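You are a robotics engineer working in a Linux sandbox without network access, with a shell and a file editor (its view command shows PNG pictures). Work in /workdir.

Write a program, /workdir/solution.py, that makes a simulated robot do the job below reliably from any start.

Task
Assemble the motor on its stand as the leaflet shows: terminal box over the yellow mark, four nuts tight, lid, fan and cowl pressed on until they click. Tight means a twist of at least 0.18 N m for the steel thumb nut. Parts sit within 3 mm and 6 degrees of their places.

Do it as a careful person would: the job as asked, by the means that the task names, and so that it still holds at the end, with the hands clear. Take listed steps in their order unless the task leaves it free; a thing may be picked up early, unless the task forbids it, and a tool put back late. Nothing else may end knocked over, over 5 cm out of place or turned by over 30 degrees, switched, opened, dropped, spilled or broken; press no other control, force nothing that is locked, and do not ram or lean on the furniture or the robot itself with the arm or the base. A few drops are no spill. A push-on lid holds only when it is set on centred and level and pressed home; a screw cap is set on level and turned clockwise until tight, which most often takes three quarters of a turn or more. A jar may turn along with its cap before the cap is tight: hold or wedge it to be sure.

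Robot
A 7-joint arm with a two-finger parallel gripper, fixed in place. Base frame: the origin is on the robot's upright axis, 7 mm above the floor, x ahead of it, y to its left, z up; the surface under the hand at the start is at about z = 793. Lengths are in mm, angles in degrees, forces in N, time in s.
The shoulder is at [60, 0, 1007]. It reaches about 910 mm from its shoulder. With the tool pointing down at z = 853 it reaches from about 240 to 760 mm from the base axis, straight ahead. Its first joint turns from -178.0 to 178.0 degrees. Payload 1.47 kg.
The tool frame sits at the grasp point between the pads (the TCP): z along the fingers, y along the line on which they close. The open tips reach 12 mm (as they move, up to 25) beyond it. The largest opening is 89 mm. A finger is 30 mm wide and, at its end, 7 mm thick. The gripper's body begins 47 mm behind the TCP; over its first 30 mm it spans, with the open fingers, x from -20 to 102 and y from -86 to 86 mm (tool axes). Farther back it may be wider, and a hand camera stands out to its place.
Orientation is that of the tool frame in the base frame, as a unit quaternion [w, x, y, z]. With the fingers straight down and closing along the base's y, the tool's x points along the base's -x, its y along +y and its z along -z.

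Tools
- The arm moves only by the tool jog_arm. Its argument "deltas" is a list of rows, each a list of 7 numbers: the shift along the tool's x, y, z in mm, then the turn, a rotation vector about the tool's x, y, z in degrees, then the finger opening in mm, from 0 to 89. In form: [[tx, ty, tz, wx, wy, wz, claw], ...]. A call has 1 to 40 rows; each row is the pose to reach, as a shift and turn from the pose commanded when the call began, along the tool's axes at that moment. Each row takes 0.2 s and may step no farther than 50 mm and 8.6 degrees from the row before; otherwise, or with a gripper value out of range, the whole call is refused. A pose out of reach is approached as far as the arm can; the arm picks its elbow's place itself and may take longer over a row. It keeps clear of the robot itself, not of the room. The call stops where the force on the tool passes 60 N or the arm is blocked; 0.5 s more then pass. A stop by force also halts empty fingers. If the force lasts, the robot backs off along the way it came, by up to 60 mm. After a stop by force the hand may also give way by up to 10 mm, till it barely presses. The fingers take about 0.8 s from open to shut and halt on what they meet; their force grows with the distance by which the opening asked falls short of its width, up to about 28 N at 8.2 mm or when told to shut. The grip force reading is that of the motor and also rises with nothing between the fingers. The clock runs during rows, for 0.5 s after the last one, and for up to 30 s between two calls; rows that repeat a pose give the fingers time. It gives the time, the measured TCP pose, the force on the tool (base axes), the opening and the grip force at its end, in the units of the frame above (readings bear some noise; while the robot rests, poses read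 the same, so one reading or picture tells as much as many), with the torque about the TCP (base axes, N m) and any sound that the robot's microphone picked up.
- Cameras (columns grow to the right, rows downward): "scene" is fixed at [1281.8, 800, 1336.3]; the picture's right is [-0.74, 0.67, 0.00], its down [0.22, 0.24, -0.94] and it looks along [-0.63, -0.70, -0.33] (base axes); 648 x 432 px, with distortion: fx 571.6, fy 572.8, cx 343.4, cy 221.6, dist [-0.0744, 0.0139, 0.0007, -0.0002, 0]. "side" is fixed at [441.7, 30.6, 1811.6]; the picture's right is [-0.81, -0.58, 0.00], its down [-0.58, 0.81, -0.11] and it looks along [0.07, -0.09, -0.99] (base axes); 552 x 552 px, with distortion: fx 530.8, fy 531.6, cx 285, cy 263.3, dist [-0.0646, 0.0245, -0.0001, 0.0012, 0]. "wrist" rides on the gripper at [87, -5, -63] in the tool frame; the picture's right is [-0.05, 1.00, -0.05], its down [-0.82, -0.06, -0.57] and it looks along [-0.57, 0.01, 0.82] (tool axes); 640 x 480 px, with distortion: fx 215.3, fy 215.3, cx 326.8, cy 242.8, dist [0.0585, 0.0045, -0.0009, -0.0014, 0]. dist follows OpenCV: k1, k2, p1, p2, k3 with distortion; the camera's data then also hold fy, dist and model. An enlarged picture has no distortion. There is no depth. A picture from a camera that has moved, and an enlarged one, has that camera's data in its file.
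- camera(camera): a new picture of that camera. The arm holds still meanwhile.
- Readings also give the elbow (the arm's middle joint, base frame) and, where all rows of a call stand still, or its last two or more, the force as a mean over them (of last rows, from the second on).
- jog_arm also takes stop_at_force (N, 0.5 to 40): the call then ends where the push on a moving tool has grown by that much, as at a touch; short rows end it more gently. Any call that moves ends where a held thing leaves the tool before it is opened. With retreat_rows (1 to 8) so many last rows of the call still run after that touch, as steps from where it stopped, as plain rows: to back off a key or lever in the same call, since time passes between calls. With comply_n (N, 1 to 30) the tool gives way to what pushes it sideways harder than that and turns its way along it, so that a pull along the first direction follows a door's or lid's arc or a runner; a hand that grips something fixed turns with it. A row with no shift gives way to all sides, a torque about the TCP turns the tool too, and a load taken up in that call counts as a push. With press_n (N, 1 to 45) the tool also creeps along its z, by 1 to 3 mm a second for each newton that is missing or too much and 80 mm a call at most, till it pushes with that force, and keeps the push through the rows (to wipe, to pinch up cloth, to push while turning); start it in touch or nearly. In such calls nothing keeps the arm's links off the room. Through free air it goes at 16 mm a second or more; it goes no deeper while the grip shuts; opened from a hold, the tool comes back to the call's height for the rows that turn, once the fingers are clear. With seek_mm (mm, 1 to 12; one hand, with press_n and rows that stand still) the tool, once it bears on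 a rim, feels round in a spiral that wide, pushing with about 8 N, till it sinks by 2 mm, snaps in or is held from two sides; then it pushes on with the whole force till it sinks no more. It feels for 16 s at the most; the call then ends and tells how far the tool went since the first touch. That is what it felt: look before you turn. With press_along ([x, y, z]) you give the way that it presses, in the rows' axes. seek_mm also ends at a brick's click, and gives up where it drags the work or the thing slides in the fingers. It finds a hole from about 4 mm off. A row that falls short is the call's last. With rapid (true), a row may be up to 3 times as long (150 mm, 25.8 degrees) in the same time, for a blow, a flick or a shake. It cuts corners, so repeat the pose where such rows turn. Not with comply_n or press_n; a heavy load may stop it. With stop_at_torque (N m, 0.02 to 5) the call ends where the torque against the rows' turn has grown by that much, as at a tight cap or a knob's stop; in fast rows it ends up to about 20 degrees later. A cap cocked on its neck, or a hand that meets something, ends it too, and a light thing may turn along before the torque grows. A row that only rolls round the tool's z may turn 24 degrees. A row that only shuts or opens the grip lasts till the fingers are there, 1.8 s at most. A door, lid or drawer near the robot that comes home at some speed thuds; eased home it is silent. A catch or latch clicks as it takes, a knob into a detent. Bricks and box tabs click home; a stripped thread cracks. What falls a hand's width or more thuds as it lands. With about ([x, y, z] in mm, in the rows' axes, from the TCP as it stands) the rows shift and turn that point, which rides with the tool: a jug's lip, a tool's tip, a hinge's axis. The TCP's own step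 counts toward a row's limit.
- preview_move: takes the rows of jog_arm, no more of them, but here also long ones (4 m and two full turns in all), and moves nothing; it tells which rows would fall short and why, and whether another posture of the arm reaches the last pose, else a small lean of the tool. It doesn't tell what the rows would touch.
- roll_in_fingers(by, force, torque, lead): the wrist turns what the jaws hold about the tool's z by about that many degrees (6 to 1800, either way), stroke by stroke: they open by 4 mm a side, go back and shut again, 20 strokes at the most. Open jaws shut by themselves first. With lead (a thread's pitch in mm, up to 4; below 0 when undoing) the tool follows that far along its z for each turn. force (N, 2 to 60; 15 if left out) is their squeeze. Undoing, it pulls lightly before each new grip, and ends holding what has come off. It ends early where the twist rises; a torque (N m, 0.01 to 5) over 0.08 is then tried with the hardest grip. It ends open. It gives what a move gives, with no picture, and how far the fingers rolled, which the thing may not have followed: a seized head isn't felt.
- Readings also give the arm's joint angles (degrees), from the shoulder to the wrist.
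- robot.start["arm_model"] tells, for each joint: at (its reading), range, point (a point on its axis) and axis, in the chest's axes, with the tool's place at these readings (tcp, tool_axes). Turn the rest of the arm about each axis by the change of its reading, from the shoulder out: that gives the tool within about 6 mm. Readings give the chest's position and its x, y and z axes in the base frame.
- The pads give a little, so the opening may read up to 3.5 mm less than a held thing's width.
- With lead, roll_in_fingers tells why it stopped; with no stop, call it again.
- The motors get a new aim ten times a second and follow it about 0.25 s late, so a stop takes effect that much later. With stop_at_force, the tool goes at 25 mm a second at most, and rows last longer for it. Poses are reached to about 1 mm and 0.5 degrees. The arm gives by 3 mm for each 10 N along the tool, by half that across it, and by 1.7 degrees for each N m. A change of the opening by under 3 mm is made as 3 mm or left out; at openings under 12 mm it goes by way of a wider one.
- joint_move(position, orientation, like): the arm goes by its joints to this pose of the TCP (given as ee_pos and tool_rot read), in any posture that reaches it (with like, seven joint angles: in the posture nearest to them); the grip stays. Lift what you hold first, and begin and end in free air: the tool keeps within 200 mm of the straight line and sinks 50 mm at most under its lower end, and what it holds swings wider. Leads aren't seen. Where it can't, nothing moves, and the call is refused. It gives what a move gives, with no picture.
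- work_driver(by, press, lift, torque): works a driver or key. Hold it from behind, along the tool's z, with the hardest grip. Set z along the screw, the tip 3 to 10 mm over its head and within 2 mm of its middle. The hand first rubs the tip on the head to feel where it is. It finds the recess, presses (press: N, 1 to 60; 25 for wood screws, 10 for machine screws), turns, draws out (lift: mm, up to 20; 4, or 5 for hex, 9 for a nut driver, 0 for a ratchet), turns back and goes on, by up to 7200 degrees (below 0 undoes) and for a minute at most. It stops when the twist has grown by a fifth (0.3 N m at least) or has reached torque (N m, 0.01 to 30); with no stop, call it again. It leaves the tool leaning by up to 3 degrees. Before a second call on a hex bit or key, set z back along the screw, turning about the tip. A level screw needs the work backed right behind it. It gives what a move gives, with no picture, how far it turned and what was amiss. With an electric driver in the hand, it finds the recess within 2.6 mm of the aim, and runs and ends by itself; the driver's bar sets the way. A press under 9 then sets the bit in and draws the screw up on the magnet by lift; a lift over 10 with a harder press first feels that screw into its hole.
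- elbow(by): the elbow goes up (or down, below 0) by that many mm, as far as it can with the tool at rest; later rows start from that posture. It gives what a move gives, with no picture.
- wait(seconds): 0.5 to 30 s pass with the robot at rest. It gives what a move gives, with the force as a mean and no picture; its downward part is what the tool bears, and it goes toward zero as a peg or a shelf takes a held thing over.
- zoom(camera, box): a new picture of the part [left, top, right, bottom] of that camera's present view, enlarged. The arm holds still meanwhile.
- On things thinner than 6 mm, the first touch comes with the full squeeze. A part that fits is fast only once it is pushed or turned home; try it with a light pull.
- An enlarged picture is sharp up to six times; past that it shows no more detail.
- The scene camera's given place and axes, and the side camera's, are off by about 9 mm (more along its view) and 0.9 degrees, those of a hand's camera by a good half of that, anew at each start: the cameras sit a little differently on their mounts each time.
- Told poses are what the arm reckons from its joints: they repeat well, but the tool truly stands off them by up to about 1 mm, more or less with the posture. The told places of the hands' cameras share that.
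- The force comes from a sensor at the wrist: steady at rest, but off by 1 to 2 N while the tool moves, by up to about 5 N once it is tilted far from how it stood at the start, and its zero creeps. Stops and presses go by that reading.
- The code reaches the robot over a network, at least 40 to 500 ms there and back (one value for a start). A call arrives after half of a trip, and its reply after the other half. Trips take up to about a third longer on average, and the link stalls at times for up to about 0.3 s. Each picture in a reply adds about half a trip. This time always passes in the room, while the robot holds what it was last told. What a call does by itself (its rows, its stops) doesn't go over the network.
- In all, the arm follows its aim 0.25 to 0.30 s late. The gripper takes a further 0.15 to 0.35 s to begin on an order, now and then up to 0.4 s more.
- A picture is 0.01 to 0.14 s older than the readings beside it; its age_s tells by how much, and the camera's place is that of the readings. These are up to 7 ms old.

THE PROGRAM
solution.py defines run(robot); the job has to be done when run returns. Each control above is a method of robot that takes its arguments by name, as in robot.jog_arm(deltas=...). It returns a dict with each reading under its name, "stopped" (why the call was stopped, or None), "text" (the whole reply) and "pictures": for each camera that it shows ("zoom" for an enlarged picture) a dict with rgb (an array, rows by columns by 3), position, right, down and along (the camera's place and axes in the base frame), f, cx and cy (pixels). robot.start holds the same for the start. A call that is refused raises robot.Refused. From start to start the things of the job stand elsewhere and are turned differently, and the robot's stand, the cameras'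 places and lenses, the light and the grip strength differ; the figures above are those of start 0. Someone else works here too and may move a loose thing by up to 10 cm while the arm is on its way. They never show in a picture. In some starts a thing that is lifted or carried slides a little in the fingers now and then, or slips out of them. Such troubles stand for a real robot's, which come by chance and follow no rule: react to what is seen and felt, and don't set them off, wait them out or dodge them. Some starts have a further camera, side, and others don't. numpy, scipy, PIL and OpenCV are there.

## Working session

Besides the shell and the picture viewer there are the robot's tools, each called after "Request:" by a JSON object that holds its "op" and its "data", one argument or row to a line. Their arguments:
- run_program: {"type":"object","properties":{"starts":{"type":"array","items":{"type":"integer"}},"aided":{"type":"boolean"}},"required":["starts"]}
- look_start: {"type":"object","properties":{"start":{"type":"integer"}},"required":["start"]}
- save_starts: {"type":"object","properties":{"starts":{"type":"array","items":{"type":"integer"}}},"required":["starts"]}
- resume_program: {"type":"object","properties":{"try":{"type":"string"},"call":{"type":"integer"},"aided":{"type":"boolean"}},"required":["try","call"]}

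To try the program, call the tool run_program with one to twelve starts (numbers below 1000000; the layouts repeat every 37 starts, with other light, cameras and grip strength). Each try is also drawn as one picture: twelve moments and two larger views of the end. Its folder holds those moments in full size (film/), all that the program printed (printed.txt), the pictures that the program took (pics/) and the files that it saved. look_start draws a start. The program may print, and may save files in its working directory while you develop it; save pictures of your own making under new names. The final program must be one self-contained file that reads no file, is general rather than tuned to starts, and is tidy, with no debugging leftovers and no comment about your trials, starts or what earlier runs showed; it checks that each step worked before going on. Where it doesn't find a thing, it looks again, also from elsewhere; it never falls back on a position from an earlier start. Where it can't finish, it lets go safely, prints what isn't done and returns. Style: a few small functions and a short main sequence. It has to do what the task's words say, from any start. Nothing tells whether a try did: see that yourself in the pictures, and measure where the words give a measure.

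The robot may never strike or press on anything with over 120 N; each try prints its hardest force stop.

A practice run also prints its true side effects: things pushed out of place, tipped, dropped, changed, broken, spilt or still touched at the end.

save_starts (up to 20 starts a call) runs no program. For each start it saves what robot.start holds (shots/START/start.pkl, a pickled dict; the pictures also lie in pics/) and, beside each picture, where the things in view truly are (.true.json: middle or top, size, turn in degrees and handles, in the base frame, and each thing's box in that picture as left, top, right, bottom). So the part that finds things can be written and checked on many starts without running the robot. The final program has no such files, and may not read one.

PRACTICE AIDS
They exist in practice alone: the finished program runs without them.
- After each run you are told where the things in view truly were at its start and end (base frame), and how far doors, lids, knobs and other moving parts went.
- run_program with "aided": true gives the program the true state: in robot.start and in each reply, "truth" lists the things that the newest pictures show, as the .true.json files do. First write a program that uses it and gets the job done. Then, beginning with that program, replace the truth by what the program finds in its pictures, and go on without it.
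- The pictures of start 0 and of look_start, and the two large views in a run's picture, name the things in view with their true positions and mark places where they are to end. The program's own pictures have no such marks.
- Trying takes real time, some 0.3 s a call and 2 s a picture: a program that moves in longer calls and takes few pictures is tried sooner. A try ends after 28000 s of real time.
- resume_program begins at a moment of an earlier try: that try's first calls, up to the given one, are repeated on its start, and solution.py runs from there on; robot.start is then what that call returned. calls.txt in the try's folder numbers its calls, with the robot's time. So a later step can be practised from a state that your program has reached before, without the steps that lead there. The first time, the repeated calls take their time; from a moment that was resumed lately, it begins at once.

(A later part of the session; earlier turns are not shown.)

```bash
cd /workdir && cat src/38_bench.py src/40_arm.py src/45_eye.py
```

```text
# ---------------------------------------------------------------- what is on the bench

KIT = {LEAFLET: 1, STATOR: 1, SHIELD: 1, COWL: 1, BEARING: 2, LID: 1, BOARD: 1, FAN: 1, HOLDER: 1, ROTOR: 1, NUT: 4}
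LYING = shift(z=18.5) @ turn(y=90) @ shift(z=-66)
LEANING = [shift(z=5 + 66 * np.cos(np.radians(lean))) @ turn(y=lean) @ shift(z=-66) for lean in range(0, 80, 14)]
RESTS = {LEAFLET: turn(x=60), ROTOR: LYING}
TUMBLES = {NUT: [(47, 0), (90, 0), (180, 0)], BEARING: [(90, 0)], BOARD: [(90, 0), (0, 90), (155, 0)],
           LID: [(90, 0), (0, 90), (180, 0)], FAN: [(147, 0), (180, 0)], COWL: [(90, 0), (180, 0)],
           SHIELD: [(180, 0)], STATOR: [(0, 90), (0, -90), (-90, 0)]}
HINTED, SEEN, SURE = 0.35, 0.45, 0.62


def rests_of(shape):
    """The ways in which a shape may lie, the usual one first."""
    others = LEANING if shape is ROTOR else [shape.resting(turn(*tilt)) for tilt in TUMBLES.get(shape, ())]
    return [RESTS.get(shape, np.eye(4)), *others]


def right_way_round(rotor, views, screens):
    """The rotor or its reverse, whichever has the ends of its shaft where the views show them."""
    reverse = replace(rotor, pose=rotor.pose @ about([0, 0, 66], turn(x=180)))
    DBG.log('ends', [round(evidence(way, ROTOR.fine, views, screens), 2) for way in (rotor, reverse)])  #DBG
    return max(rotor, reverse, key=lambda way: evidence(way, ROTOR.fine, views, screens))


class Bench:
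    """The stand with the parts put on it (motor), and the other things round it (loose)."""

    def __init__(self, stand):
        self.level, self.motor, self.loose = stand.pose[2, 3], [stand], []
        self.used, self.suspects = [stand.middle[:2]], []

    def others(self, *left_out):
        return [thing for thing in self.motor + self.loose if thing not in left_out]

    def skin(self, *left_out):
        return np.concatenate([thing.skin for thing in self.others(*left_out)])

    def all_of(self, shape):
        return [thing for thing in self.others() if thing.shape is shape]

    def missing(self, shape):
        return KIT[shape] - len(self.all_of(shape))

    def has_room(self, thing):
        if norm((thing.middle - SHOULDER)[:2]) < 190 or norm(thing.middle - self.motor[0].middle) > 480:
            return False
        gaps = np.min([other.distance_to(thing.skin) for other in self.others()], axis=0)
        apart = min(norm(other.middle - thing.middle) for other in self.others())
        return gaps.min() > -4 and np.mean(gaps < 0) < 0.25 and apart > 12

    def hunches(self, shape, rests, views, heights=(0,)):
        """Poses worth a closer look for a missing thing: the best few for each way that it may lie."""
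        found = []
        for rest, height in product(rests, heights):
            hunches = best_first(hunch for view in views for hunch in candidates(
                shape, rest, view, self.level + height, KIT[shape] + 2, self.others()))
            count = 2 * self.missing(shape) + len(views) // 3 * self.missing(shape)
            found += [hunch for hunch in hunches if hunch.score > HINTED and self.has_room(hunch)][:count]
        return found

    def find(self, shape, rests, views, heights=(0,)):
        """Adds what the views show of a kind of thing, and notes what merely looks like it."""
        play = ON_TABLE if len(rests) * len(heights) == 1 else ANYHOW
        hunches = self.hunches(shape, rests, views, heights) if self.missing(shape) else []
        DBG.found = []  #DBG
        for thing in best_first(fit(replace(hunch, play=play), views, self.others()) for hunch in hunches):
            DBG.found.append(thing)  #DBG
            if self.missing(shape) and thing.score > SURE and self.has_room(thing):
                self.loose.append(thing)
            elif thing.score > SEEN:
                self.suspects.append(thing)

    def likeliest_suspects(self, shape):
        suspects, self.suspects, kept = self.suspects, [], []
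        for thing in best_first(suspects):
            if thing.shape is shape and self.has_room(thing) and all(norm(thing.middle - k.middle) > 25 for k in kept):
                kept.append(thing)
        return kept[:5]

    def make_out(self, thing, views):
        """The thing as close views show it, whichever way up it is."""
        def best_of(poses, *rivals, play=ANYHOW):
            fits = [fit(Thing(shape, pose, play), views, self.others()) for pose in poses]
            for found in fits:
                found.score -= 0.05 * max(0, self.level - found.skin[:, 2].min() - 1)
                found.score -= 0.3 * (shape is NUT and not self.has_room(found))
            DBG.log('hunches', ' '.join('%.0f:%.2f' % (angle_between(t.pose[:3, 2], UP), t.score) for t in best_first(fits)))  #DBG
            return best_first([*fits, *rivals])[0]

        shape = thing.shape
        if thing.skin[:, 2].min() > self.level + 30:
            found = best_of(shift(z=height) @ thing.pose for height in range(0, 49, 8))
        else:
            found = best_of(hunch.pose for hunch in [thing, *self.hunches(shape, rests_of(shape), views)]
                            if norm((hunch.middle - thing.middle)[:2]) < shape.radius + 25)
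        if shape is ROTOR:
            return best_of([right_way_round(found, views, self.others()).pose])
        if (180, 0) in TUMBLES[shape] or abs(found.pose[2, 2]) < 0.5:
            flips = [about(shape.middle, turn(*flip)) for flip in ((0, 0), (180, 0), (0, 180))]
            found = best_of([found.pose @ flip for flip in flips], found)
        if found.pose[2, 2] < 0.97:
            return found
        upright = best_of([shift(*found.pose[:3, 3]) @ turn(z=heading(found.pose[:3, 0]))], play=(2, 2, 2, 0, 0, 4))
        return upright if upright.score > found.score - 0.06 else found

    def update(self, views, wanted):
        """Follows the things on the table that the views show, forgets those that are gone, and seeks the wanted."""
        for thing in list(self.loose):
            shown = sum(len(edges) for _, edges in sights_of(thing, thing.edges, views, self.others(thing)))
            if thing.shape in GRASPS and thing.play == ON_TABLE and shown > 0.35 * len(thing.shape.bold):
                found = fit(thing, views, self.others(thing))
                thing.pose, thing.score = found.pose, found.score
                if thing.score < SEEN:
                    self.loose.remove(thing)
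        for shape in KIT:
            self.find(shape, rests_of(shape)[:1], views)
        for shape in wanted:
            self.find(shape, rests_of(shape)[1:], views)
        DBG.log('bench', ' '.join('%s %.2f' % (t.shape.name.split()[-1], t.score) for t in self.loose), 'missing', [s.name for s in KIT if self.missing(s)])  #DBG
        self.used += [thing.middle[:2] for thing in self.loose if thing.score > 0.45]

    def free_places(self, part):
        """Poses for the part on bare table, between places where things have been seen and within easy reach."""
        hull = cv2.convexHull(np.float32(self.used))
        spots = np.array([spot for spot in grid(self.motor[0].pose[:3, 3], 420, 12)
                          if 300 < norm((spot - SHOULDER)[:2]) < 660 and cv2.pointPolygonTest(hull, spot[:2], True) > 10])
        room = np.min([other.distance_to(spots + 10 * UP) - other.middle[2] / 2 + self.level / 2
                       for other in self.others(part)], axis=0)
        merit = np.minimum(room - part.shape.radius, 30) - 0.02 * norm(spots - part.middle)
        merit -= 0.1 * np.maximum(norm((spots - SHOULDER)[:, :2]) - 560, 0)
        yaws = (60, 120, 150, -60, -120, -150) if part.shape is ROTOR else range(0, 360, 30)
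        rest, places = rests_of(part.shape)[0], []
        for _ in range(4):
            spot = spots[merit.argmax()]
            places += [shift(*spot) @ turn(z=yaw + bearing_of(spot)) @ rest for yaw in yaws]
            merit[norm(spots - spot) < 50] = -np.inf
        places = [place for place in places
                  if all(other.distance_to(carry(place, part.shape.skin)).min() > 6 for other in self.others(part))]
        return [rolled for place in places for rolled in turns_of(ROTOR, place)] if part.shape is ROTOR else places
# ---------------------------------------------------------------- the arm

SHOULDER = np.array([60.0, 0.0, 1007.0])
UPPER_ARM, FOREARM, FOREARM_CRANK, WRIST_OFFSET, HAND_LENGTH = 297.7, 351.2, 0.2263, 76.0, 246.7
FULL_STRETCH, ROLL_LIMIT, WIDE_OPEN = 642.0, 165.0, 89.0
MAST = 111.0  # the bearing of the wrist beyond which the arm meets the robot's own mast
DOWN = turn(x=180)
GIVE = np.array([[0.55, 0, 0.35], [0, 1.1, 0], [0.35, 0, 1.35]]) / 1000  # mm per N and mm of reach: out, across, up


def bearing_of(point):
    return heading(point - SHOULDER)


def stretch_of(tool):
    """The distance from shoulder to wrist that a pose of the tool takes."""
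    hub = carry(inverse(tool), SHOULDER) + [0, 0, HAND_LENGTH]
    return np.hypot(hub[2], norm(hub[:2]) - WRIST_OFFSET)


def posture_of(tool):
    """The elbow, the wrist and the last two joints' angles for a pose of the tool, with the elbow up."""
    axis = tool[:3, 2]
    hub = tool[:3, 3] - HAND_LENGTH * axis
    outward = hub - SHOULDER
    offset = unit(outward - (outward @ axis) * axis)
    for _ in range(4):
        wrist = hub - WRIST_OFFSET * offset
        line, span = unit(wrist - SHOULDER), min(norm(wrist - SHOULDER), UPPER_ARM + FOREARM - 1)
        across = unit(np.cross(UP, line))
        run = (span ** 2 + UPPER_ARM ** 2 - FOREARM ** 2) / (2 * span)
        elbow = SHOULDER + run * line + np.sqrt(max(UPPER_ARM ** 2 - run ** 2, 0)) * np.cross(line, across)
        forearm = unit(wrist - elbow + FOREARM_CRANK * np.cross(across, wrist - elbow))
        bend = forearm - (forearm @ axis) * axis
        offset = unit(0.15 * offset + bend * np.sign(bend @ offset))
    return elbow, wrist, heading([forearm @ axis, forearm @ offset]), -heading(offset @ tool[:3, :3])


def attitude_of(tool, last_joint=None):
    """The tool's lean (two numbers) and roll, seen from the shoulder."""
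    local = turn(z=-bearing_of(tool[:3, 3])) @ tool
    lean = unit(np.cross(-UP, local[:3, 2])) * angle_between(-UP, local[:3, 2])
    near = -(posture_of(tool)[3] if last_joint is None else last_joint)
    return np.r_[lean[:2], near + wrap(heading((turn(*-lean) @ local)[:3, 0]) - near)]


def tool_at(point, attitude):
    point = np.asarray(point, float)
    return shift(*point) @ turn(z=bearing_of(point)) @ turn(*attitude[:2]) @ turn(z=attitude[2]) @ DOWN


def within_reach(tool):
    """The pose, leaning outward as far as the arm's length calls for."""
    axis = unit(np.cross(tool[:3, 3] - SHOULDER, UP))
    for _ in range(70):
        if stretch_of(tool) <= FULL_STRETCH:
            break
        tool = about(tool[:3, 3], turn(*axis)) @ tool
    return tool


def steps_between(start, end, step=45.0, swing=8.0):
    six = six_of(inverse(start) @ end)
    count = int(max(norm(six[:3]) / step, norm(six[3:]) / swing)) + 1
    return [start @ motion(six * (k + 1) / count) for k in range(count)]


class Arm:
    """Moves the tool to poses in the base frame, keeping track of the pose that is commanded (aim)."""

    def __init__(self, robot):
        self.robot = robot
        self.note(robot.start)
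        self.aim = self.pose
        self.claw = min(self.opening, WIDE_OPEN)
        self.clicked = False

    def note(self, reply):
        w, x, y, z = reply["tool_rot"]
        self.pose = motion([*reply["ee_pos"], *Rotation.from_quat([x, y, z, w]).as_rotvec(degrees=True)])
        self.force = np.array(reply.get("mean force", reply["contact_force"]))
        self.torque = np.array(reply["ft_torque"])
        self.opening, self.joints, self.text = reply["opening"], reply["joint angles"], reply["text"]
        self.stopped, self.heard = bool(reply["stopped"]), reply.get("heard")

    def rows_for(self, poses):
        return [[*six_of(inverse(self.aim) @ pose), self.claw] for pose in poses]

    def send(self, rows, **options):
        """One call through these rows. Tells whether it came to their end."""
        self.note(self.robot.jog_arm(deltas=np.array(rows, float).tolist(), **options))
        self.clicked |= any(sound in str(self.heard) for sound in ("snap", "click"))
        if self.stopped or "out of reach" in self.text:
            self.aim = self.pose
            if "left the tool" in self.text:
                raise Trouble("a part slipped out of the fingers")
            return False
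        self.aim = self.aim @ motion(rows[-1][:6])
        return True

    def follow(self, poses, step=45.0):
        """Goes through the poses in free air."""
        path = [pose for start, end in zip([self.aim, *poses], poses) for pose in steps_between(start, end, step)]
        path += path[-1:]
        while path:
            rows = self.rows_for(path[:40])
            count = min([k for k, row in enumerate(rows) if norm(row[3:6]) > 160] + [40])
            if not self.send(rows[:count]):
                raise Trouble("the arm did not get through")
            path = path[count:]
        if norm(six_of(inverse(self.aim) @ self.pose)) > 1.7 and norm(self.force) < 2.5: DBG.log('MISS', six_of(inverse(self.aim) @ self.pose))  #DBG
        if norm(self.force) < 2.5:
            self.aim = self.aim @ motion(0.3 * six_of(inverse(self.aim) @ self.pose))

    def move(self, pose, step=45.0):
        self.follow([pose], step)

    def rise(self, height, step=45.0):
        self.follow([within_reach(shift(z=height * share) @ self.aim) for share in (0.5, 1)], step)

    def route(self, goal):
        """Poses across to the goal at the level of the lower end, with the last joint kept inside its range."""
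        level = min(self.aim[2, 3], goal[2, 3])
        first = np.r_[self.aim[:2, 3], level, attitude_of(self.aim, self.joints[6])]
        last = np.r_[goal[:2, 3], level, attitude_of(goal)]
        count = int(max(norm((last - first)[:3]) / 36, norm((last - first)[3:]) / 6.2)) + 2
        return [tool_at(step[:3], step[3:]) for step in np.linspace(first, last, count)]

    def grip(self, opening):
        self.claw = float(np.clip(opening, 0, WIDE_OPEN))
        self.send(self.rows_for([self.aim] * 3))

    def feel(self, goal, force):
        """Moves straight toward a pose until it meets that force. Tells whether it did."""
        start, way = self.aim, six_of(inverse(self.aim) @ goal)
        if self.send(self.rows_for(steps_between(start, goal, max(2.0, norm(way[:3]) / 39))), stop_at_force=force):
            return False
        if not self.stopped:
            raise Trouble("a pose is out of reach")
        self.aim = start @ motion(way * (carry(inverse(start), self.pose[:3, 3]) @ way[:3]) / norm(way[:3]) ** 2)
        return True

    def press(self, way, limit, done):
        """Presses that way, harder and harder up to the limit, until done(). The arm gives, so it steers by feel."""
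        start, zero, peaks = self.pose, self.force, 0
        frame = turn(z=bearing_of(start[:3, 3]))[:3, :3]
        give = frame @ GIVE @ frame.T * norm(start[:3, 3] - SHOULDER)
        for _ in range(22):
            force = min((self.force - zero)[2] + 8, limit)
            upright = about(self.aim[:3, 3], turn(*six_of(start @ inverse(self.pose))[3:]))
            step = give @ (force * way + self.force - zero) - (self.pose - start)[:3, 3] * [0.8, 0.8, 0]
            self.send(self.rows_for([shift(*step) @ upright @ self.aim] * 4))
            peaks += force == limit
            if done() or peaks == 3 or self.stopped:
                break
        DBG.log('pressed', self.force - zero, (self.pose - start)[:3, 3], self.heard)  #DBG
        self.move(shift(*self.pose[:3, 3] - start[:3, 3]) @ start, 6)

    def helix(self, centre, angle, pitch=0.0):
        """Rows that turn the tool about the upright through a point, following a thread of that pitch."""
        axis, rows = self.aim[2, :3], []
        upright = axis[2] < -0.9997
        axis, pivot = (-UP, np.zeros(3)) if upright else (axis, carry(inverse(self.aim), centre))
        for part in np.linspace(0, angle, int(abs(angle) / (23 if upright else 8.4)) + 2)[1:]:
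            moved = pivot - carry(turn(*axis * part), pivot) + axis * pitch * part / 360
            rows.append([*moved, *axis * part, self.claw])
        return rows

    def settle(self, tool):
        """Goes by the joints to a pose in free air, ending with the elbow up."""
        x, y, z, w = map(float, Rotation.from_matrix(tool[:3, :3]).as_quat())
        like = [float(bearing_of(tool[:3, 3])), 0, 0, 110, 0, 70, float(posture_of(tool)[3])]
        self.note(self.robot.joint_move(position=tool[:3, 3].tolist(), orientation=[w, x, y, z], like=like))
        self.aim = self.pose
class Eye:
    """The wrist camera."""

    def __init__(self, robot, arm):
        self.robot, self.arm = robot, arm
        self.lens = robot.camera(camera="wrist")["pictures"]["wrist"]
        self.mount = inverse(arm.pose) @ camera_pose(self.lens)
        self.correction = np.eye(4)

    def post(self, point, height, lean=15.0, aside=0.0):
        """A pose of the tool that has the camera about this high over a point, which the fingers leave in sight."""
        tool = tool_at(point, [aside, -lean, 0])
        sight = carry(turn(y=-17), UP) * height + self.mount[:3, 3]
        for _ in range(3):
            tool = within_reach(shift(*point - carry(tool, sight)) @ tool)
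        return tool

    def view(self, point, radius):
        """An enlarged picture of what lies within the radius of a point."""
        seen = carry(inverse(self.arm.pose @ self.mount @ self.correction), point)
        depth, focal, size = max(seen[2], 30), self.lens["f"], np.array(self.lens["rgb"].shape[1::-1])
        flat = seen[:2] / depth
        half = size * min(0.5, radius * focal * norm(seen) / depth ** 2 / size[1])
        pixel = flat * (1 + self.lens.get("dist", [0])[0] * flat @ flat) * focal + [self.lens["cx"], self.lens["cy"]]
        pixel = np.clip(pixel, half, size - half)
        reply = self.robot.zoom(camera="wrist", box=[int(value) for value in np.r_[pixel - half, pixel + half]])
        return View(reply["pictures"]["zoom"], self.correction, Thing(hand(round(self.arm.opening)), self.arm.pose))
```

```bash
cd /workdir && cat src/50_plan.py src/55_seats.py src/60_handler.py
```

```text
# ---------------------------------------------------------------- planning grasps

GAP = 4.0
STEEP, SLANTED = (0, 10, -10, 20, -20), (30, -30, 38, -38, 45, -45, 52, -52, 60, -60)
ROUND, SQUARE = range(0, 360, 15), range(0, 360, 90)


@dataclass
class Grasp:
    """The tool's pose in the frame of a part, the part's width between the fingers, and whether it suits a seat."""
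    pose: np.ndarray
    width: float
    tilt: float
    cost: float
    seats: bool = False
    gap: float = GAP

    @property
    def opening(self):
        return self.width and self.width + 2 * self.gap

    def tips(self, shape):
        """How the part may be tilted when it is let go on the table, each with its cost."""
        angles = {max(0, abs(self.tilt) - lean) for lean in range(17, 80, 8)}
        return [(angle / 2, shape.resting(turn(*self.pose[:3, 1] * angle * np.sign(self.tilt)))) for angle in angles]


def grasps(width, level, floor, yaws, tilts=STEEP + SLANTED, offsets=(0,), depth=0.0, cost=0.0):
    """Grasps with the finger tips at that level of the part's axis, or depth beyond, and no corner below floor."""
    found = []
    for yaw, tilt, offset in product(yaws, tilts, offsets):
        corner = np.sign(tilt) * max(0, 15 - (level - floor) / (abs(np.sin(np.radians(tilt))) + 1e-6))
        pose = turn(z=yaw) @ shift(offset, 0, level) @ turn(y=tilt) @ DOWN @ shift(-corner, 0, depth - tip_reach(width))
        found.append(Grasp(pose, width, tilt, cost + abs(offset) / 20, tilt in STEEP and not cost))
    return found


def askew(width, length, level):
    """Grasps for a box that can't be reached squarely: the closing fingers turn it, or hold it by its corners."""
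    return [replace(grasp, gap=GAP + (np.abs(grasp.pose[:2, 1]) @ (length, width) - width) / 2)
            for grasp in grasps(width, level, 2, range(0, 360, 3), (-40, -52, -60, -66), cost=25)]


@lru_cache
def grasps_all_round(shape):
    """Grasps for a part that lies on another face."""
    return [Grasp(turn(z=yaw) @ shift(z=level) @ turn(y=tilt) @ DOWN @ shift(aside, 0, 4 - tip_reach(width)),
                  width, tilt, 1 + abs(aside) / 5)
            for width, level, yaws in BELTS.get(shape, ())
            for yaw, tilt, aside in product(yaws, range(-180, 180, 8), (-10, 0, 10))]


ACROSS = [sign * tilt for sign in (1, -1) for tilt in (30, *range(45, 140, 10))]
GRASPS = {
    BEARING: grasps(30, 3.2, 1.3, ROUND),
    # The stator swings between the finger tips unless they close in line with its terminal box.
    STATOR: grasps(70.8, 57, 56, (0, 180)) + sum((grasps(70.8, 62, 56, [yaw], cost=1 + abs(wrap(yaw, 180)) / 10)
                                                  for yaw in ROUND), []),
    BOARD: grasps(28, 8, 2, (90, 270), offsets=(0, 4, -4)) + grasps(20, 8, 2, (0, 180)) + askew(20, 28, 8),
    LID: grasps(40.3, 11, 2, (90, 270), offsets=(0, 6, -6)) + grasps(32.3, 11, 2, (0, 180)) + askew(32.3, 40.3, 11),
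    ROTOR: grasps(9.6, 108, 0, ROUND, STEEP) + grasps(37, 66, 0, ROUND, ACROSS, depth=8)
    + grasps(9.6, 114, 0, ROUND, ACROSS, depth=7, cost=12),
    SHIELD: grasps(66, 8, 2, SQUARE),
    NUT: grasps(23.7, 8.5, 2, ROUND, SLANTED) + grasps(23.7, 8.5, 7.5, ROUND, STEEP),
    FAN: grasps(18, 13, 11.5, ROUND),
    COWL: grasps(70.8, 20, 3, ROUND),
}
BELTS = {  # width, level and yaws at which a tumbled part can be gripped
    BEARING: [(30, 4.5, ROUND)], STATOR: [(70.8, 62, ROUND)], BOARD: [(28, 8.5, (90, 270)), (20, 8.5, (0, 180))],
    LID: [(40.3, 12, (90, 270)), (32.3, 12, (0, 180))], SHIELD: [(66, 5, SQUARE), (66, 9, SQUARE)],
    NUT: [(23.7, 7, ROUND), (23.7, 10, ROUND)], FAN: [(58, 2, ROUND)], COWL: [(70.8, 12, ROUND), (70.8, 22, ROUND)],
}


def strain(tool):
    """How awkward a pose of the tool is for the arm; infinite where it is out of reach."""
    if tool[2, 2] > -0.1 or not 140 < stretch_of(tool) <= FULL_STRETCH:
        return np.inf
    _, wrist, bend, roll = posture_of(tool)
    if abs(roll) > ROLL_LIMIT or not 12 < bend < 150 or bearing_of(wrist) > MAST:
        return np.inf
    lean = angle_between(tool[:3, 2], -UP)
    return (roll / 130) ** 2 + lean / 10 + (lean / 40) ** 2 + 12 * abs(tool[2, 1])


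def clearance(tool, opening, points, level):
    """How far the hand and the wrist stay from the points and the table, with a margin that grows toward the wrist."""
    shape = hand(round(opening))
    local = carry(inverse(tool), points)
    local = local[np.all(np.abs(local - [30, 0, -120]) < [115, 120, 195], axis=1)]
    gaps = distance_to(shape.solids, local) + 0.05 * np.minimum(local[:, 2] + 25, 0)
    table = carry(tool, shape.skin)[:, 2] - level + 0.05 * np.minimum(shape.skin[:, 2] + 25, 0)
    elbow, wrist, _, _ = posture_of(tool)
    joints = [norm(points[::7] - joint).min() - 70 for joint in (wrist, 0.7 * wrist + 0.3 * elbow)]
    return min(gaps.min(initial=25), 6 * (table.min() - 0.3), *joints)


def crowding(tool, opening, points, level):
    gap = clearance(tool, opening, points, level)
    return np.inf if gap < 0.4 else 0.5 * max(0, 4 - gap) ** 2 + 0.15 * max(0, 10 - gap)


def plan(bench, part, choices, places, ways=(), tipped=False):
    """The best of the grasps for taking the part to one of the places, with that place, or None.

    ways are further motions of the part about its place that the arm has to be able to make. A part that cannot
    be righted in one go may be left tipped.
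    """
    around = bench.skin(part)
    best, least, tried = None, np.inf, 0
    for cost, grasp in cheapest((strain(part.pose @ grasp.pose) + grasp.cost + tipped * abs(grasp.tilt) / 3, grasp)
                                for grasp in choices):
        if cost >= least or tried > 25:
            break
        cost += crowding(part.pose @ grasp.pose, grasp.opening, around, bench.level)
        if cost >= least or clearance(part.pose @ grasp.pose, grasp.opening, part.skin, 0) < 1:
            continue
        tried += best is not None
        tips = grasp.tips(part.shape) if tipped else [(0, np.eye(4))]
        for more, place in cheapest((extra + strain(place @ tip @ grasp.pose), place @ tip)
                                    for (extra, tip), place in product(tips, places) if cost + extra < least):
            if cost + more >= least:
                break
            more += crowding(place @ grasp.pose, grasp.opening, around, bench.level)
            if cost + more < least and all(strain(tool) + crowding(tool, grasp.width, around, bench.level) < np.inf
                                           for tool in (about(place[:3, 3], way) @ place @ grasp.pose for way in ways)):
                best, least = (grasp, place), cost + more
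    DBG.cost = least  #DBG
    return best


def cheapest(pairs):
    return sorted((pair for pair in pairs if pair[0] < np.inf), key=lambda pair: pair[0])


def turns_of(shape, pose):
    """All the poses in which a shape looks the same as in this one."""
    return [pose @ turn(z=yaw) for yaw in range(0, 360, shape.period if shape.period > 45 else 15)]
# ---------------------------------------------------------------- the job

@dataclass
class Seat:
    """Where a part belongs on its base.

    It is lined up at the height hover and lowered until it meets that force. Below the height slack it is home or
    will drop home; below the height mouth it has entered a press fit.
    """
    shape: Shape
    base: Shape
    at: tuple
    hover: float
    force: float = 8.0
    slack: float = 2.2
    mouth: float = 0.0
    clicks: bool = False


NUT_SEATS = [Seat(NUT, STAND, (*at, 140), 22, 4) for at in STUDS]
BODY = [Seat(BEARING, STAND, (0, 0, 51), 28, slack=4.2), Seat(STATOR, STAND, (0, 0, 48), 28),
        Seat(BOARD, STATOR, (0, -53, 46), 40), Seat(LID, STATOR, (0, -53, 46.5), 40, clicks=True),
        Seat(ROTOR, STAND, (0, 0, 22), 115, 10, 3), Seat(BEARING, ROTOR, (0, 0, 94.5), 64, mouth=42.3),
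        Seat(SHIELD, STAND, (0, 0, 121.3), 50, 5)]
COVERS = [Seat(FAN, SHIELD, (0, 0, 23.2), 50, mouth=12, clicks=True),
          Seat(COWL, SHIELD, (0, 0, 13.3), 45, 5, clicks=True)]
IN_HOLDER = Seat(ROTOR, HOLDER, (0, 0, 5.5), 55, slack=10)
# ---------------------------------------------------------------- looking round

TABLE = 797.0  # roughly; the stand tells the true level
SIDES = ((-21, -7), (0, 25), (21, -7))  # leans of the hand, aside and outward, for a look from three sides
LEDGES = (7, 14, 47, 140)  # heights on and against the motor where a dropped part may come to rest


class Scout:
    """Gets the hand about without touching anything, and keeps the knowledge of the bench up to date."""

    def __init__(self, robot):
        self.robot, self.arm = robot, Arm(robot)
        self.eye = Eye(robot, self.arm)
        self.bench, self.load, self.surveys, self.plain_enough = None, None, 0, SEEN
        self.home, self.mishaps = self.arm.pose, (Trouble, robot.Refused)

    def carried(self, tool):
        """The load, which is kept in the tool's frame, for that pose of the tool."""
        return [replace(self.load, pose=tool @ self.load.pose)] if self.load else []

    def is_clear(self, tool, points):
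        change = 0 if self.load else self.arm.claw - self.arm.opening
        openings = self.arm.opening + np.linspace(change, 0, round(abs(change) / 25) + 1)
        gaps = [other.distance_to(load.skin[::3]).min() for load in self.carried(tool) for other in self.bench.others()
                if norm(other.middle - load.middle) < other.shape.radius + load.shape.radius + 15]
        gaps += [load.skin[:, 2].min() - self.bench.level for load in self.carried(tool)]
        return min(gaps, default=99) > 14 and all(clearance(tool, opening, points, self.bench.level + 15) > 10
                                                  for opening in openings)

    def unwind(self):
        """Sets the shoulder straight, high over the bench: it winds up where the upper arm stands upright."""
        self.arm.rise(max(1, self.bench.level + 300 + 40 * bool(self.load) - self.arm.aim[2, 3]), 26)
        with suppress(self.robot.Refused):
            self.arm.settle(self.arm.aim)

    def go(self, goal):
        """Goes to a pose, no higher than it takes to pass over everything."""
        if abs(self.arm.joints[2]) > (70 if self.load else 45):
            self.unwind()
        points, heights, route = self.bench.skin()[::2], [], self.arm.route(goal)
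        for tool in route:
            lifts = np.arange(0, 400, 15.0)
            heights.append(next((lift for lift in lifts if self.is_clear(within_reach(shift(z=lift) @ tool), points)), 400))
        heights = np.max([heights[:1] + heights[:-1], heights, heights[1:] + heights[-1:]], axis=0)
        heights[0] = max(heights[0], self.arm.aim[2, 3] - route[0][2, 3])
        heights[-1] = max(heights[-1], goal[2, 3] - route[-1][2, 3])
        heights = np.minimum(np.maximum.accumulate(heights), np.maximum.accumulate(heights[::-1])[::-1])
        corners = [self.arm.aim, *(shift(z=height) @ tool for height, tool in zip(heights, route)), goal]
        self.arm.follow([within_reach(pose) for leg in zip(corners, corners[1:])
                         for pose in steps_between(*leg, 26 if self.load else 42, 7)])

    def see(self, thing, *left_out, centre=None, radius=None):
        """The thing as a close picture from here shows it."""
        view = self.eye.view(thing.middle if centre is None else centre, radius or thing.shape.radius + 10)
        return fit(thing, [view], self.bench.others(*left_out) + self.carried(self.arm.pose))

    def look(self, point, height, radius, aside=0, outward=0):
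        """Goes to where the camera has a free sight of a point, and takes a picture."""
        self.arm.claw, points = WIDE_OPEN, self.bench.skin()
        screens = [thing for thing in self.bench.others() if thing.distance_to(point) > 2]
        usual = np.clip((norm((point - SHOULDER)[:2]) - 440) / 6, -20, 15) + outward
        posts = [self.eye.post(point, height + more, usual + lean, aside + side)
                 for more, side, lean in product((0, 70), (0, -20, 20), (0, 15, -15))]
        posts.sort(key=lambda post: hidden_from(carry(post, self.eye.mount[:3, 3]), grid(point, 11, 11), screens).sum())
        posts += [self.eye.post(nearer, height + 150, usual) for nearer in np.linspace(point, self.bench.motor[0].middle, 6)]
        self.go(next((post for post in posts if strain(post) < np.inf and self.is_clear(post, points)), self.home))
        return self.eye.view(point, radius)

    def spot_stand(self):
        """Looks for the stand from high up, first where the scene camera is aimed."""
        scene = self.robot.start["pictures"]["scene"]
        gaze = scene["position"] + np.array(scene["along"]) * (900 - scene["position"][2]) / scene["along"][2]
        self.arm.claw = WIDE_OPEN
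        self.arm.rise(max(1, TABLE + 375 - self.arm.pose[2, 3]))
        for aside in (0, 25, -25, 50, -50, 80, -80):
            centre = SHOULDER * [1, 1, 0] + carry(turn(z=bearing_of(gaze) + aside), [550, 0, TABLE])
            self.home = self.eye.post(centre, 470, 20)
            self.arm.settle(self.home)
            view = self.eye.view(centre, 260)
            for hunch in candidates(STAND, np.eye(4), view, TABLE, 1):
                stand = fit(replace(hunch, play=(5, 5, 12, 0, 0, 4)), [view])
                if stand.score > SURE:
                    return stand, view
        raise Trouble("the stand is not to be seen")

    def get_bearings(self):
        """Finds the stand, sets the camera right by looking at it from all sides, and surveys the bench."""
        stand, view = self.spot_stand()
        self.bench, views = Bench(stand), [view]
        for attitude, offset in (([0, -30, 0], (-10, 0, -260)), ([0, 0, 0], (-60, 110, -200)), ([0, 0, 90], (0, 0, -195)),
                                 ([0, 0, 0], (-60, -110, -200)), ([0, 0, -90], (0, 0, -195))):
            self.go(within_reach(tool_at(stand.pose[:3, 3], attitude) @ shift(*offset)))
            views.append(self.eye.view(stand.middle + 8 * UP, 85))
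        stand, self.eye.correction = calibrate(stand, views)
        if stand.score < SURE:
            raise Trouble("the stand could not be measured")
        self.bench = Bench(stand)
        self.survey(KIT, views[:1])

    def survey(self, wanted, views=()):
        """Looks over all of the bench, each time from other places."""
        stand = self.bench.motor[0].pose[:3, 3]
        frame = shift(*stand) @ turn(z=bearing_of(stand) + (0, 20, -20)[self.surveys % 3])
        aside, spread = (0, 18, -18)[self.surveys % 3], 1 + 0.2 * (self.surveys % 2)
        self.surveys += 1
        self.arm.rise(max(1, self.bench.level + 300 - self.arm.aim[2, 3]))
        spots = ((0, 0), (-220, 0), (-220, -250), (0, -250), (200, -250), (200, 0), (200, 250), (0, 250), (-220, 250))
        views = [*views] + [self.look(carry(frame, [x, y * spread, 0]), 420, 160, aside) for x, y in spots]
        self.bench.update(views, wanted)

    def search(self, shape, seats):
        """Seeks a missing thing on its seats, on the bench and on the motor, pausing after each attempt."""
        yield from map(self.inspect, self.bench.likeliest_suspects(shape)[:2])
        yield from (self.inspect(Thing(shape, seat, ANYHOW)) for seat in seats)
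        yield self.survey([shape])
        yield from map(self.inspect, self.bench.likeliest_suspects(shape))
        views = [self.look(self.bench.motor[0].middle, 280, 105, *way) for way in SIDES]
        yield self.bench.find(shape, rests_of(shape), views, LEDGES)
        yield from map(self.inspect, self.bench.likeliest_suspects(shape))

    def locate(self, shape, *seats):
        """A loose thing of that shape, freshly seen: one that was handled before, or else the one with most room."""
        def merit(thing):
            room = min(other.distance_to(thing.middle) for other in self.bench.others(thing))
            return min(room, 40) + 60 * thing.score + 200 * (thing.play != ON_TABLE or thing.score < SURE)

        search = self.search(shape, seats)
        for attempt in range(24):
            known = [thing for thing in self.bench.loose if thing.shape is shape]
            if self.bench.missing(shape) and (not known or attempt < 3):
                next(search, None)
            elif found := self.revisit(max(known, key=merit)):
                return found
        raise Trouble(f"no {shape.name} is to be seen")

    def revisit(self, thing):
        """Looks at a thing and what is round it. Gives the thing if it is still there."""
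        if thing.play == ON_TABLE:
            self.bench.update([self.look(thing.middle, 300, 140)], [thing.shape])
            if thing not in self.bench.loose:
                return None
        return self.inspect(thing)

    def inspect(self, thing):
        """Makes out from three sides how a thing lies or sits. Gives it, or forgets it if it is not there."""
        try:
            views = [self.look(thing.middle, 240, thing.shape.radius + 34, *way) for way in SIDES]
        finally:
            self.bench.loose = [other for other in self.bench.loose if other is not thing]
        DBG.keep(thing, views, self.bench)  #DBG
        found = self.bench.make_out(thing, views)
        DBG.fit(found, views, self.bench.others())  #DBG
        if found.score > SURE:
            self.bench.loose.append(found)
            return found
        return None


# ---------------------------------------------------------------- handling parts

def held(shape, pose):
    """A part between the fingers, which may slide along the pads."""
    return Thing(IN_HAND.get(shape, shape), pose, (3, 0.3, 3, 0.3, 4, 0.3))


class Handler(Scout):
    """Picks parts up and puts them down."""

    width, as_gripped = 0.0, None

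    def reach_for(self, part, grasp):
        """Brings the open fingers over a part, with a last look at it. Gives the tool's pose for the grasp."""
        self.arm.claw, back = grasp.opening, shift(z=-48)
        self.go(within_reach(part.pose @ grasp.pose @ back))
        seen = self.see(replace(part, play=ON_TABLE), part)
        if seen.score < self.plain_enough or norm(seen.middle - part.middle) > 6:
            raise Trouble(f"the {part.shape.name} has been moved")
        part.pose = seen.pose
        self.arm.move(within_reach(part.pose @ grasp.pose @ back))
        return part.pose @ grasp.pose

    def take(self, part, grasp):
        part.score = 0.0
        if self.arm.feel(self.reach_for(part, grasp), 7):
            raise Trouble(f"something is in the way of the {part.shape.name}")
        self.arm.grip(0)
        if not grasp.width - 3.5 < self.arm.opening < grasp.opening - 4.5:
            raise Trouble(f"the fingers missed the {part.shape.name}")
        view, screens = self.eye.view(part.middle, part.shape.radius + 6), self.bench.others(part)
        gripped = fit(replace(part, play=(1.5, 1.5, 0, 0, 0, 3)), [view], screens)
        gripped, to_tool = gripped if gripped.score > SEEN else part, inverse(self.arm.pose)
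        self.as_gripped = to_tool @ fit(held(part.shape, gripped.pose), [view], screens, self.arm.pose[:3, :3]).pose
        self.load, self.width = replace(gripped, pose=to_tool @ gripped.pose), self.arm.opening
        DBG.log('took', part.shape.name, 'opening', self.width, 'off', six_of(self.load.pose @ grasp.pose))  #DBG
        self.bench.loose.remove(part)

    def pick_up(self, part, grasp):
        self.take(part, grasp)
        if self.arm.feel(within_reach(shift(z=22) @ self.arm.aim), 16):
            raise Trouble(f"the {part.shape.name} is stuck")

    def holds(self):
        return self.load is not None and self.arm.opening > self.width - 5

    def check_load(self):
        """Looks whether the load has slid in the fingers, and takes account of that."""
        name, tool = self.load.shape.name, self.arm.pose
        expected = held(self.load.shape, tool @ self.as_gripped)
        view = self.eye.view(expected.middle, expected.shape.radius + 6)
        seen = fit(expected, [view], self.bench.others(), tool[:3, :3])
        before, after = (view.project(carry(thing.pose, thing.edges[:, :3])) for thing in (expected, seen))
        slide = np.abs(after - before).mean() / view.scale_at(expected.middle)
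        DBG.log('slid %.2f' % slide, six_of(inverse(expected.pose) @ seen.pose), 'opening', self.arm.opening)  #DBG
        swing = angle_between(seen.pose[:3, 2], expected.pose[:3, 2])
        plain = seen.score > (self.plain_enough if slide < 2 else SURE)
        if not self.holds() or not plain or slide > seen.shape.radius / 4 or swing > 6:
            raise Trouble(f"the {name} has slipped")
        if slide > 0.6:
            self.load.pose = inverse(tool) @ seen.pose @ inverse(self.as_gripped) @ self.load.pose
            self.as_gripped = inverse(tool) @ seen.pose

    def tool_for(self, place, height=0.0):
        return shift(z=height) @ place @ inverse(self.load.pose)

    def release(self, place, play):
        """Lets the load go, expecting it to end in that place, and draws the fingers back."""
        part, self.load = Thing(self.load.shape, place, play), None
        self.bench.loose.append(part)
        self.draw_back()
        return part

    def draw_back(self):
        if self.arm.claw < self.arm.opening - 2:
            self.arm.grip(self.arm.opening + 2 * GAP)
        self.arm.move(within_reach(self.arm.aim @ shift(z=-55)), 15)

    def set_down(self, place):
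        self.go(within_reach(self.tool_for(place, 35)))
        self.arm.feel(self.tool_for(place, -3), 2.5 + abs(self.arm.force[2]))
        self.release(place, ANYHOW)

    def plan_aside(self, thing, suits):
        """A grasp and a free place for a thing, upright or nearer to that, and if possible one that suits."""
        tipped = thing.shape in BELTS and thing.pose[2, 2] < 0.97
        choices = GRASPS[thing.shape] + (grasps_all_round(thing.shape) if tipped else [])
        places, passed = self.bench.free_places(thing), []
        while len(passed) < 16 and (choice := plan(self.bench, thing, choices, places, tipped=tipped)):
            if tipped or not suits or suits(choice[1]):
                return choice
            passed.append(choice)
            axes = slice(2 * (thing.shape.period == 0), 4)
            places = [place for place in places if not np.allclose(place[:, axes], choice[1][:, axes], atol=0.01)]
        DBG.log('no place suits', len(passed))  #DBG
        return max(passed, key=lambda other: norm((other[1] - thing.pose)[:3, 3]), default=None)

    def move_aside(self, part, suits=None):
        """Sets a part where it can be gripped better, or else moves what hems it in."""
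        for thing in sorted(self.bench.loose, key=lambda other: other.distance_to(part.skin).min() - 99 * (other is part)):
            if thing.shape in GRASPS and thing.distance_to(part.skin).min() < 70:
                choice = self.plan_aside(thing, suits if thing is part else None)
                DBG.plan('aside', thing, choice)  #DBG
                if choice:
                    self.pick_up(thing, choice[0])
                    return self.set_down(choice[1])
        raise Trouble(f"the {part.shape.name} cannot be gripped")

    def put_load_away(self):
        if not self.holds():
            return
        points, places = self.bench.skin(), self.bench.free_places(self.carried(self.arm.pose)[0])
        tools = [self.tool_for(place) for place in places]
        choices = cheapest((strain(tool) + crowding(tool, self.width + 2 * GAP, points, self.bench.level - 2), place)
                           for tool, place in zip(tools, places))
        if choices and not self.arm.feel(within_reach(shift(z=30) @ self.arm.aim), 14):
            self.set_down(choices[0][1])
        else:
            self.arm.feel(shift(z=self.bench.level - self.carried(self.arm.aim)[0].skin[:, 2].min()) @ self.arm.aim, 3)

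    def let_go(self):
        if self.load is None:
            return self.draw_back()
        part = self.carried(self.arm.pose)[0]
        if self.holds():
            return self.release(part.pose, ANYHOW)
        return self.release(shift(*part.middle[:2], self.bench.level) @ rests_of(part.shape)[0], ON_TABLE)

    def recover(self):
        """After a mishap: puts down what is still in the fingers, and gets clear."""
        for action in (self.put_load_away, self.put_load_away, self.let_go):
            jammed = "out of reach" in self.arm.text
            with suppress(*self.mishaps):
                action()
            if jammed and "out of reach" in self.arm.text:
                with suppress(*self.mishaps):
                    self.arm.settle(self.home)
```

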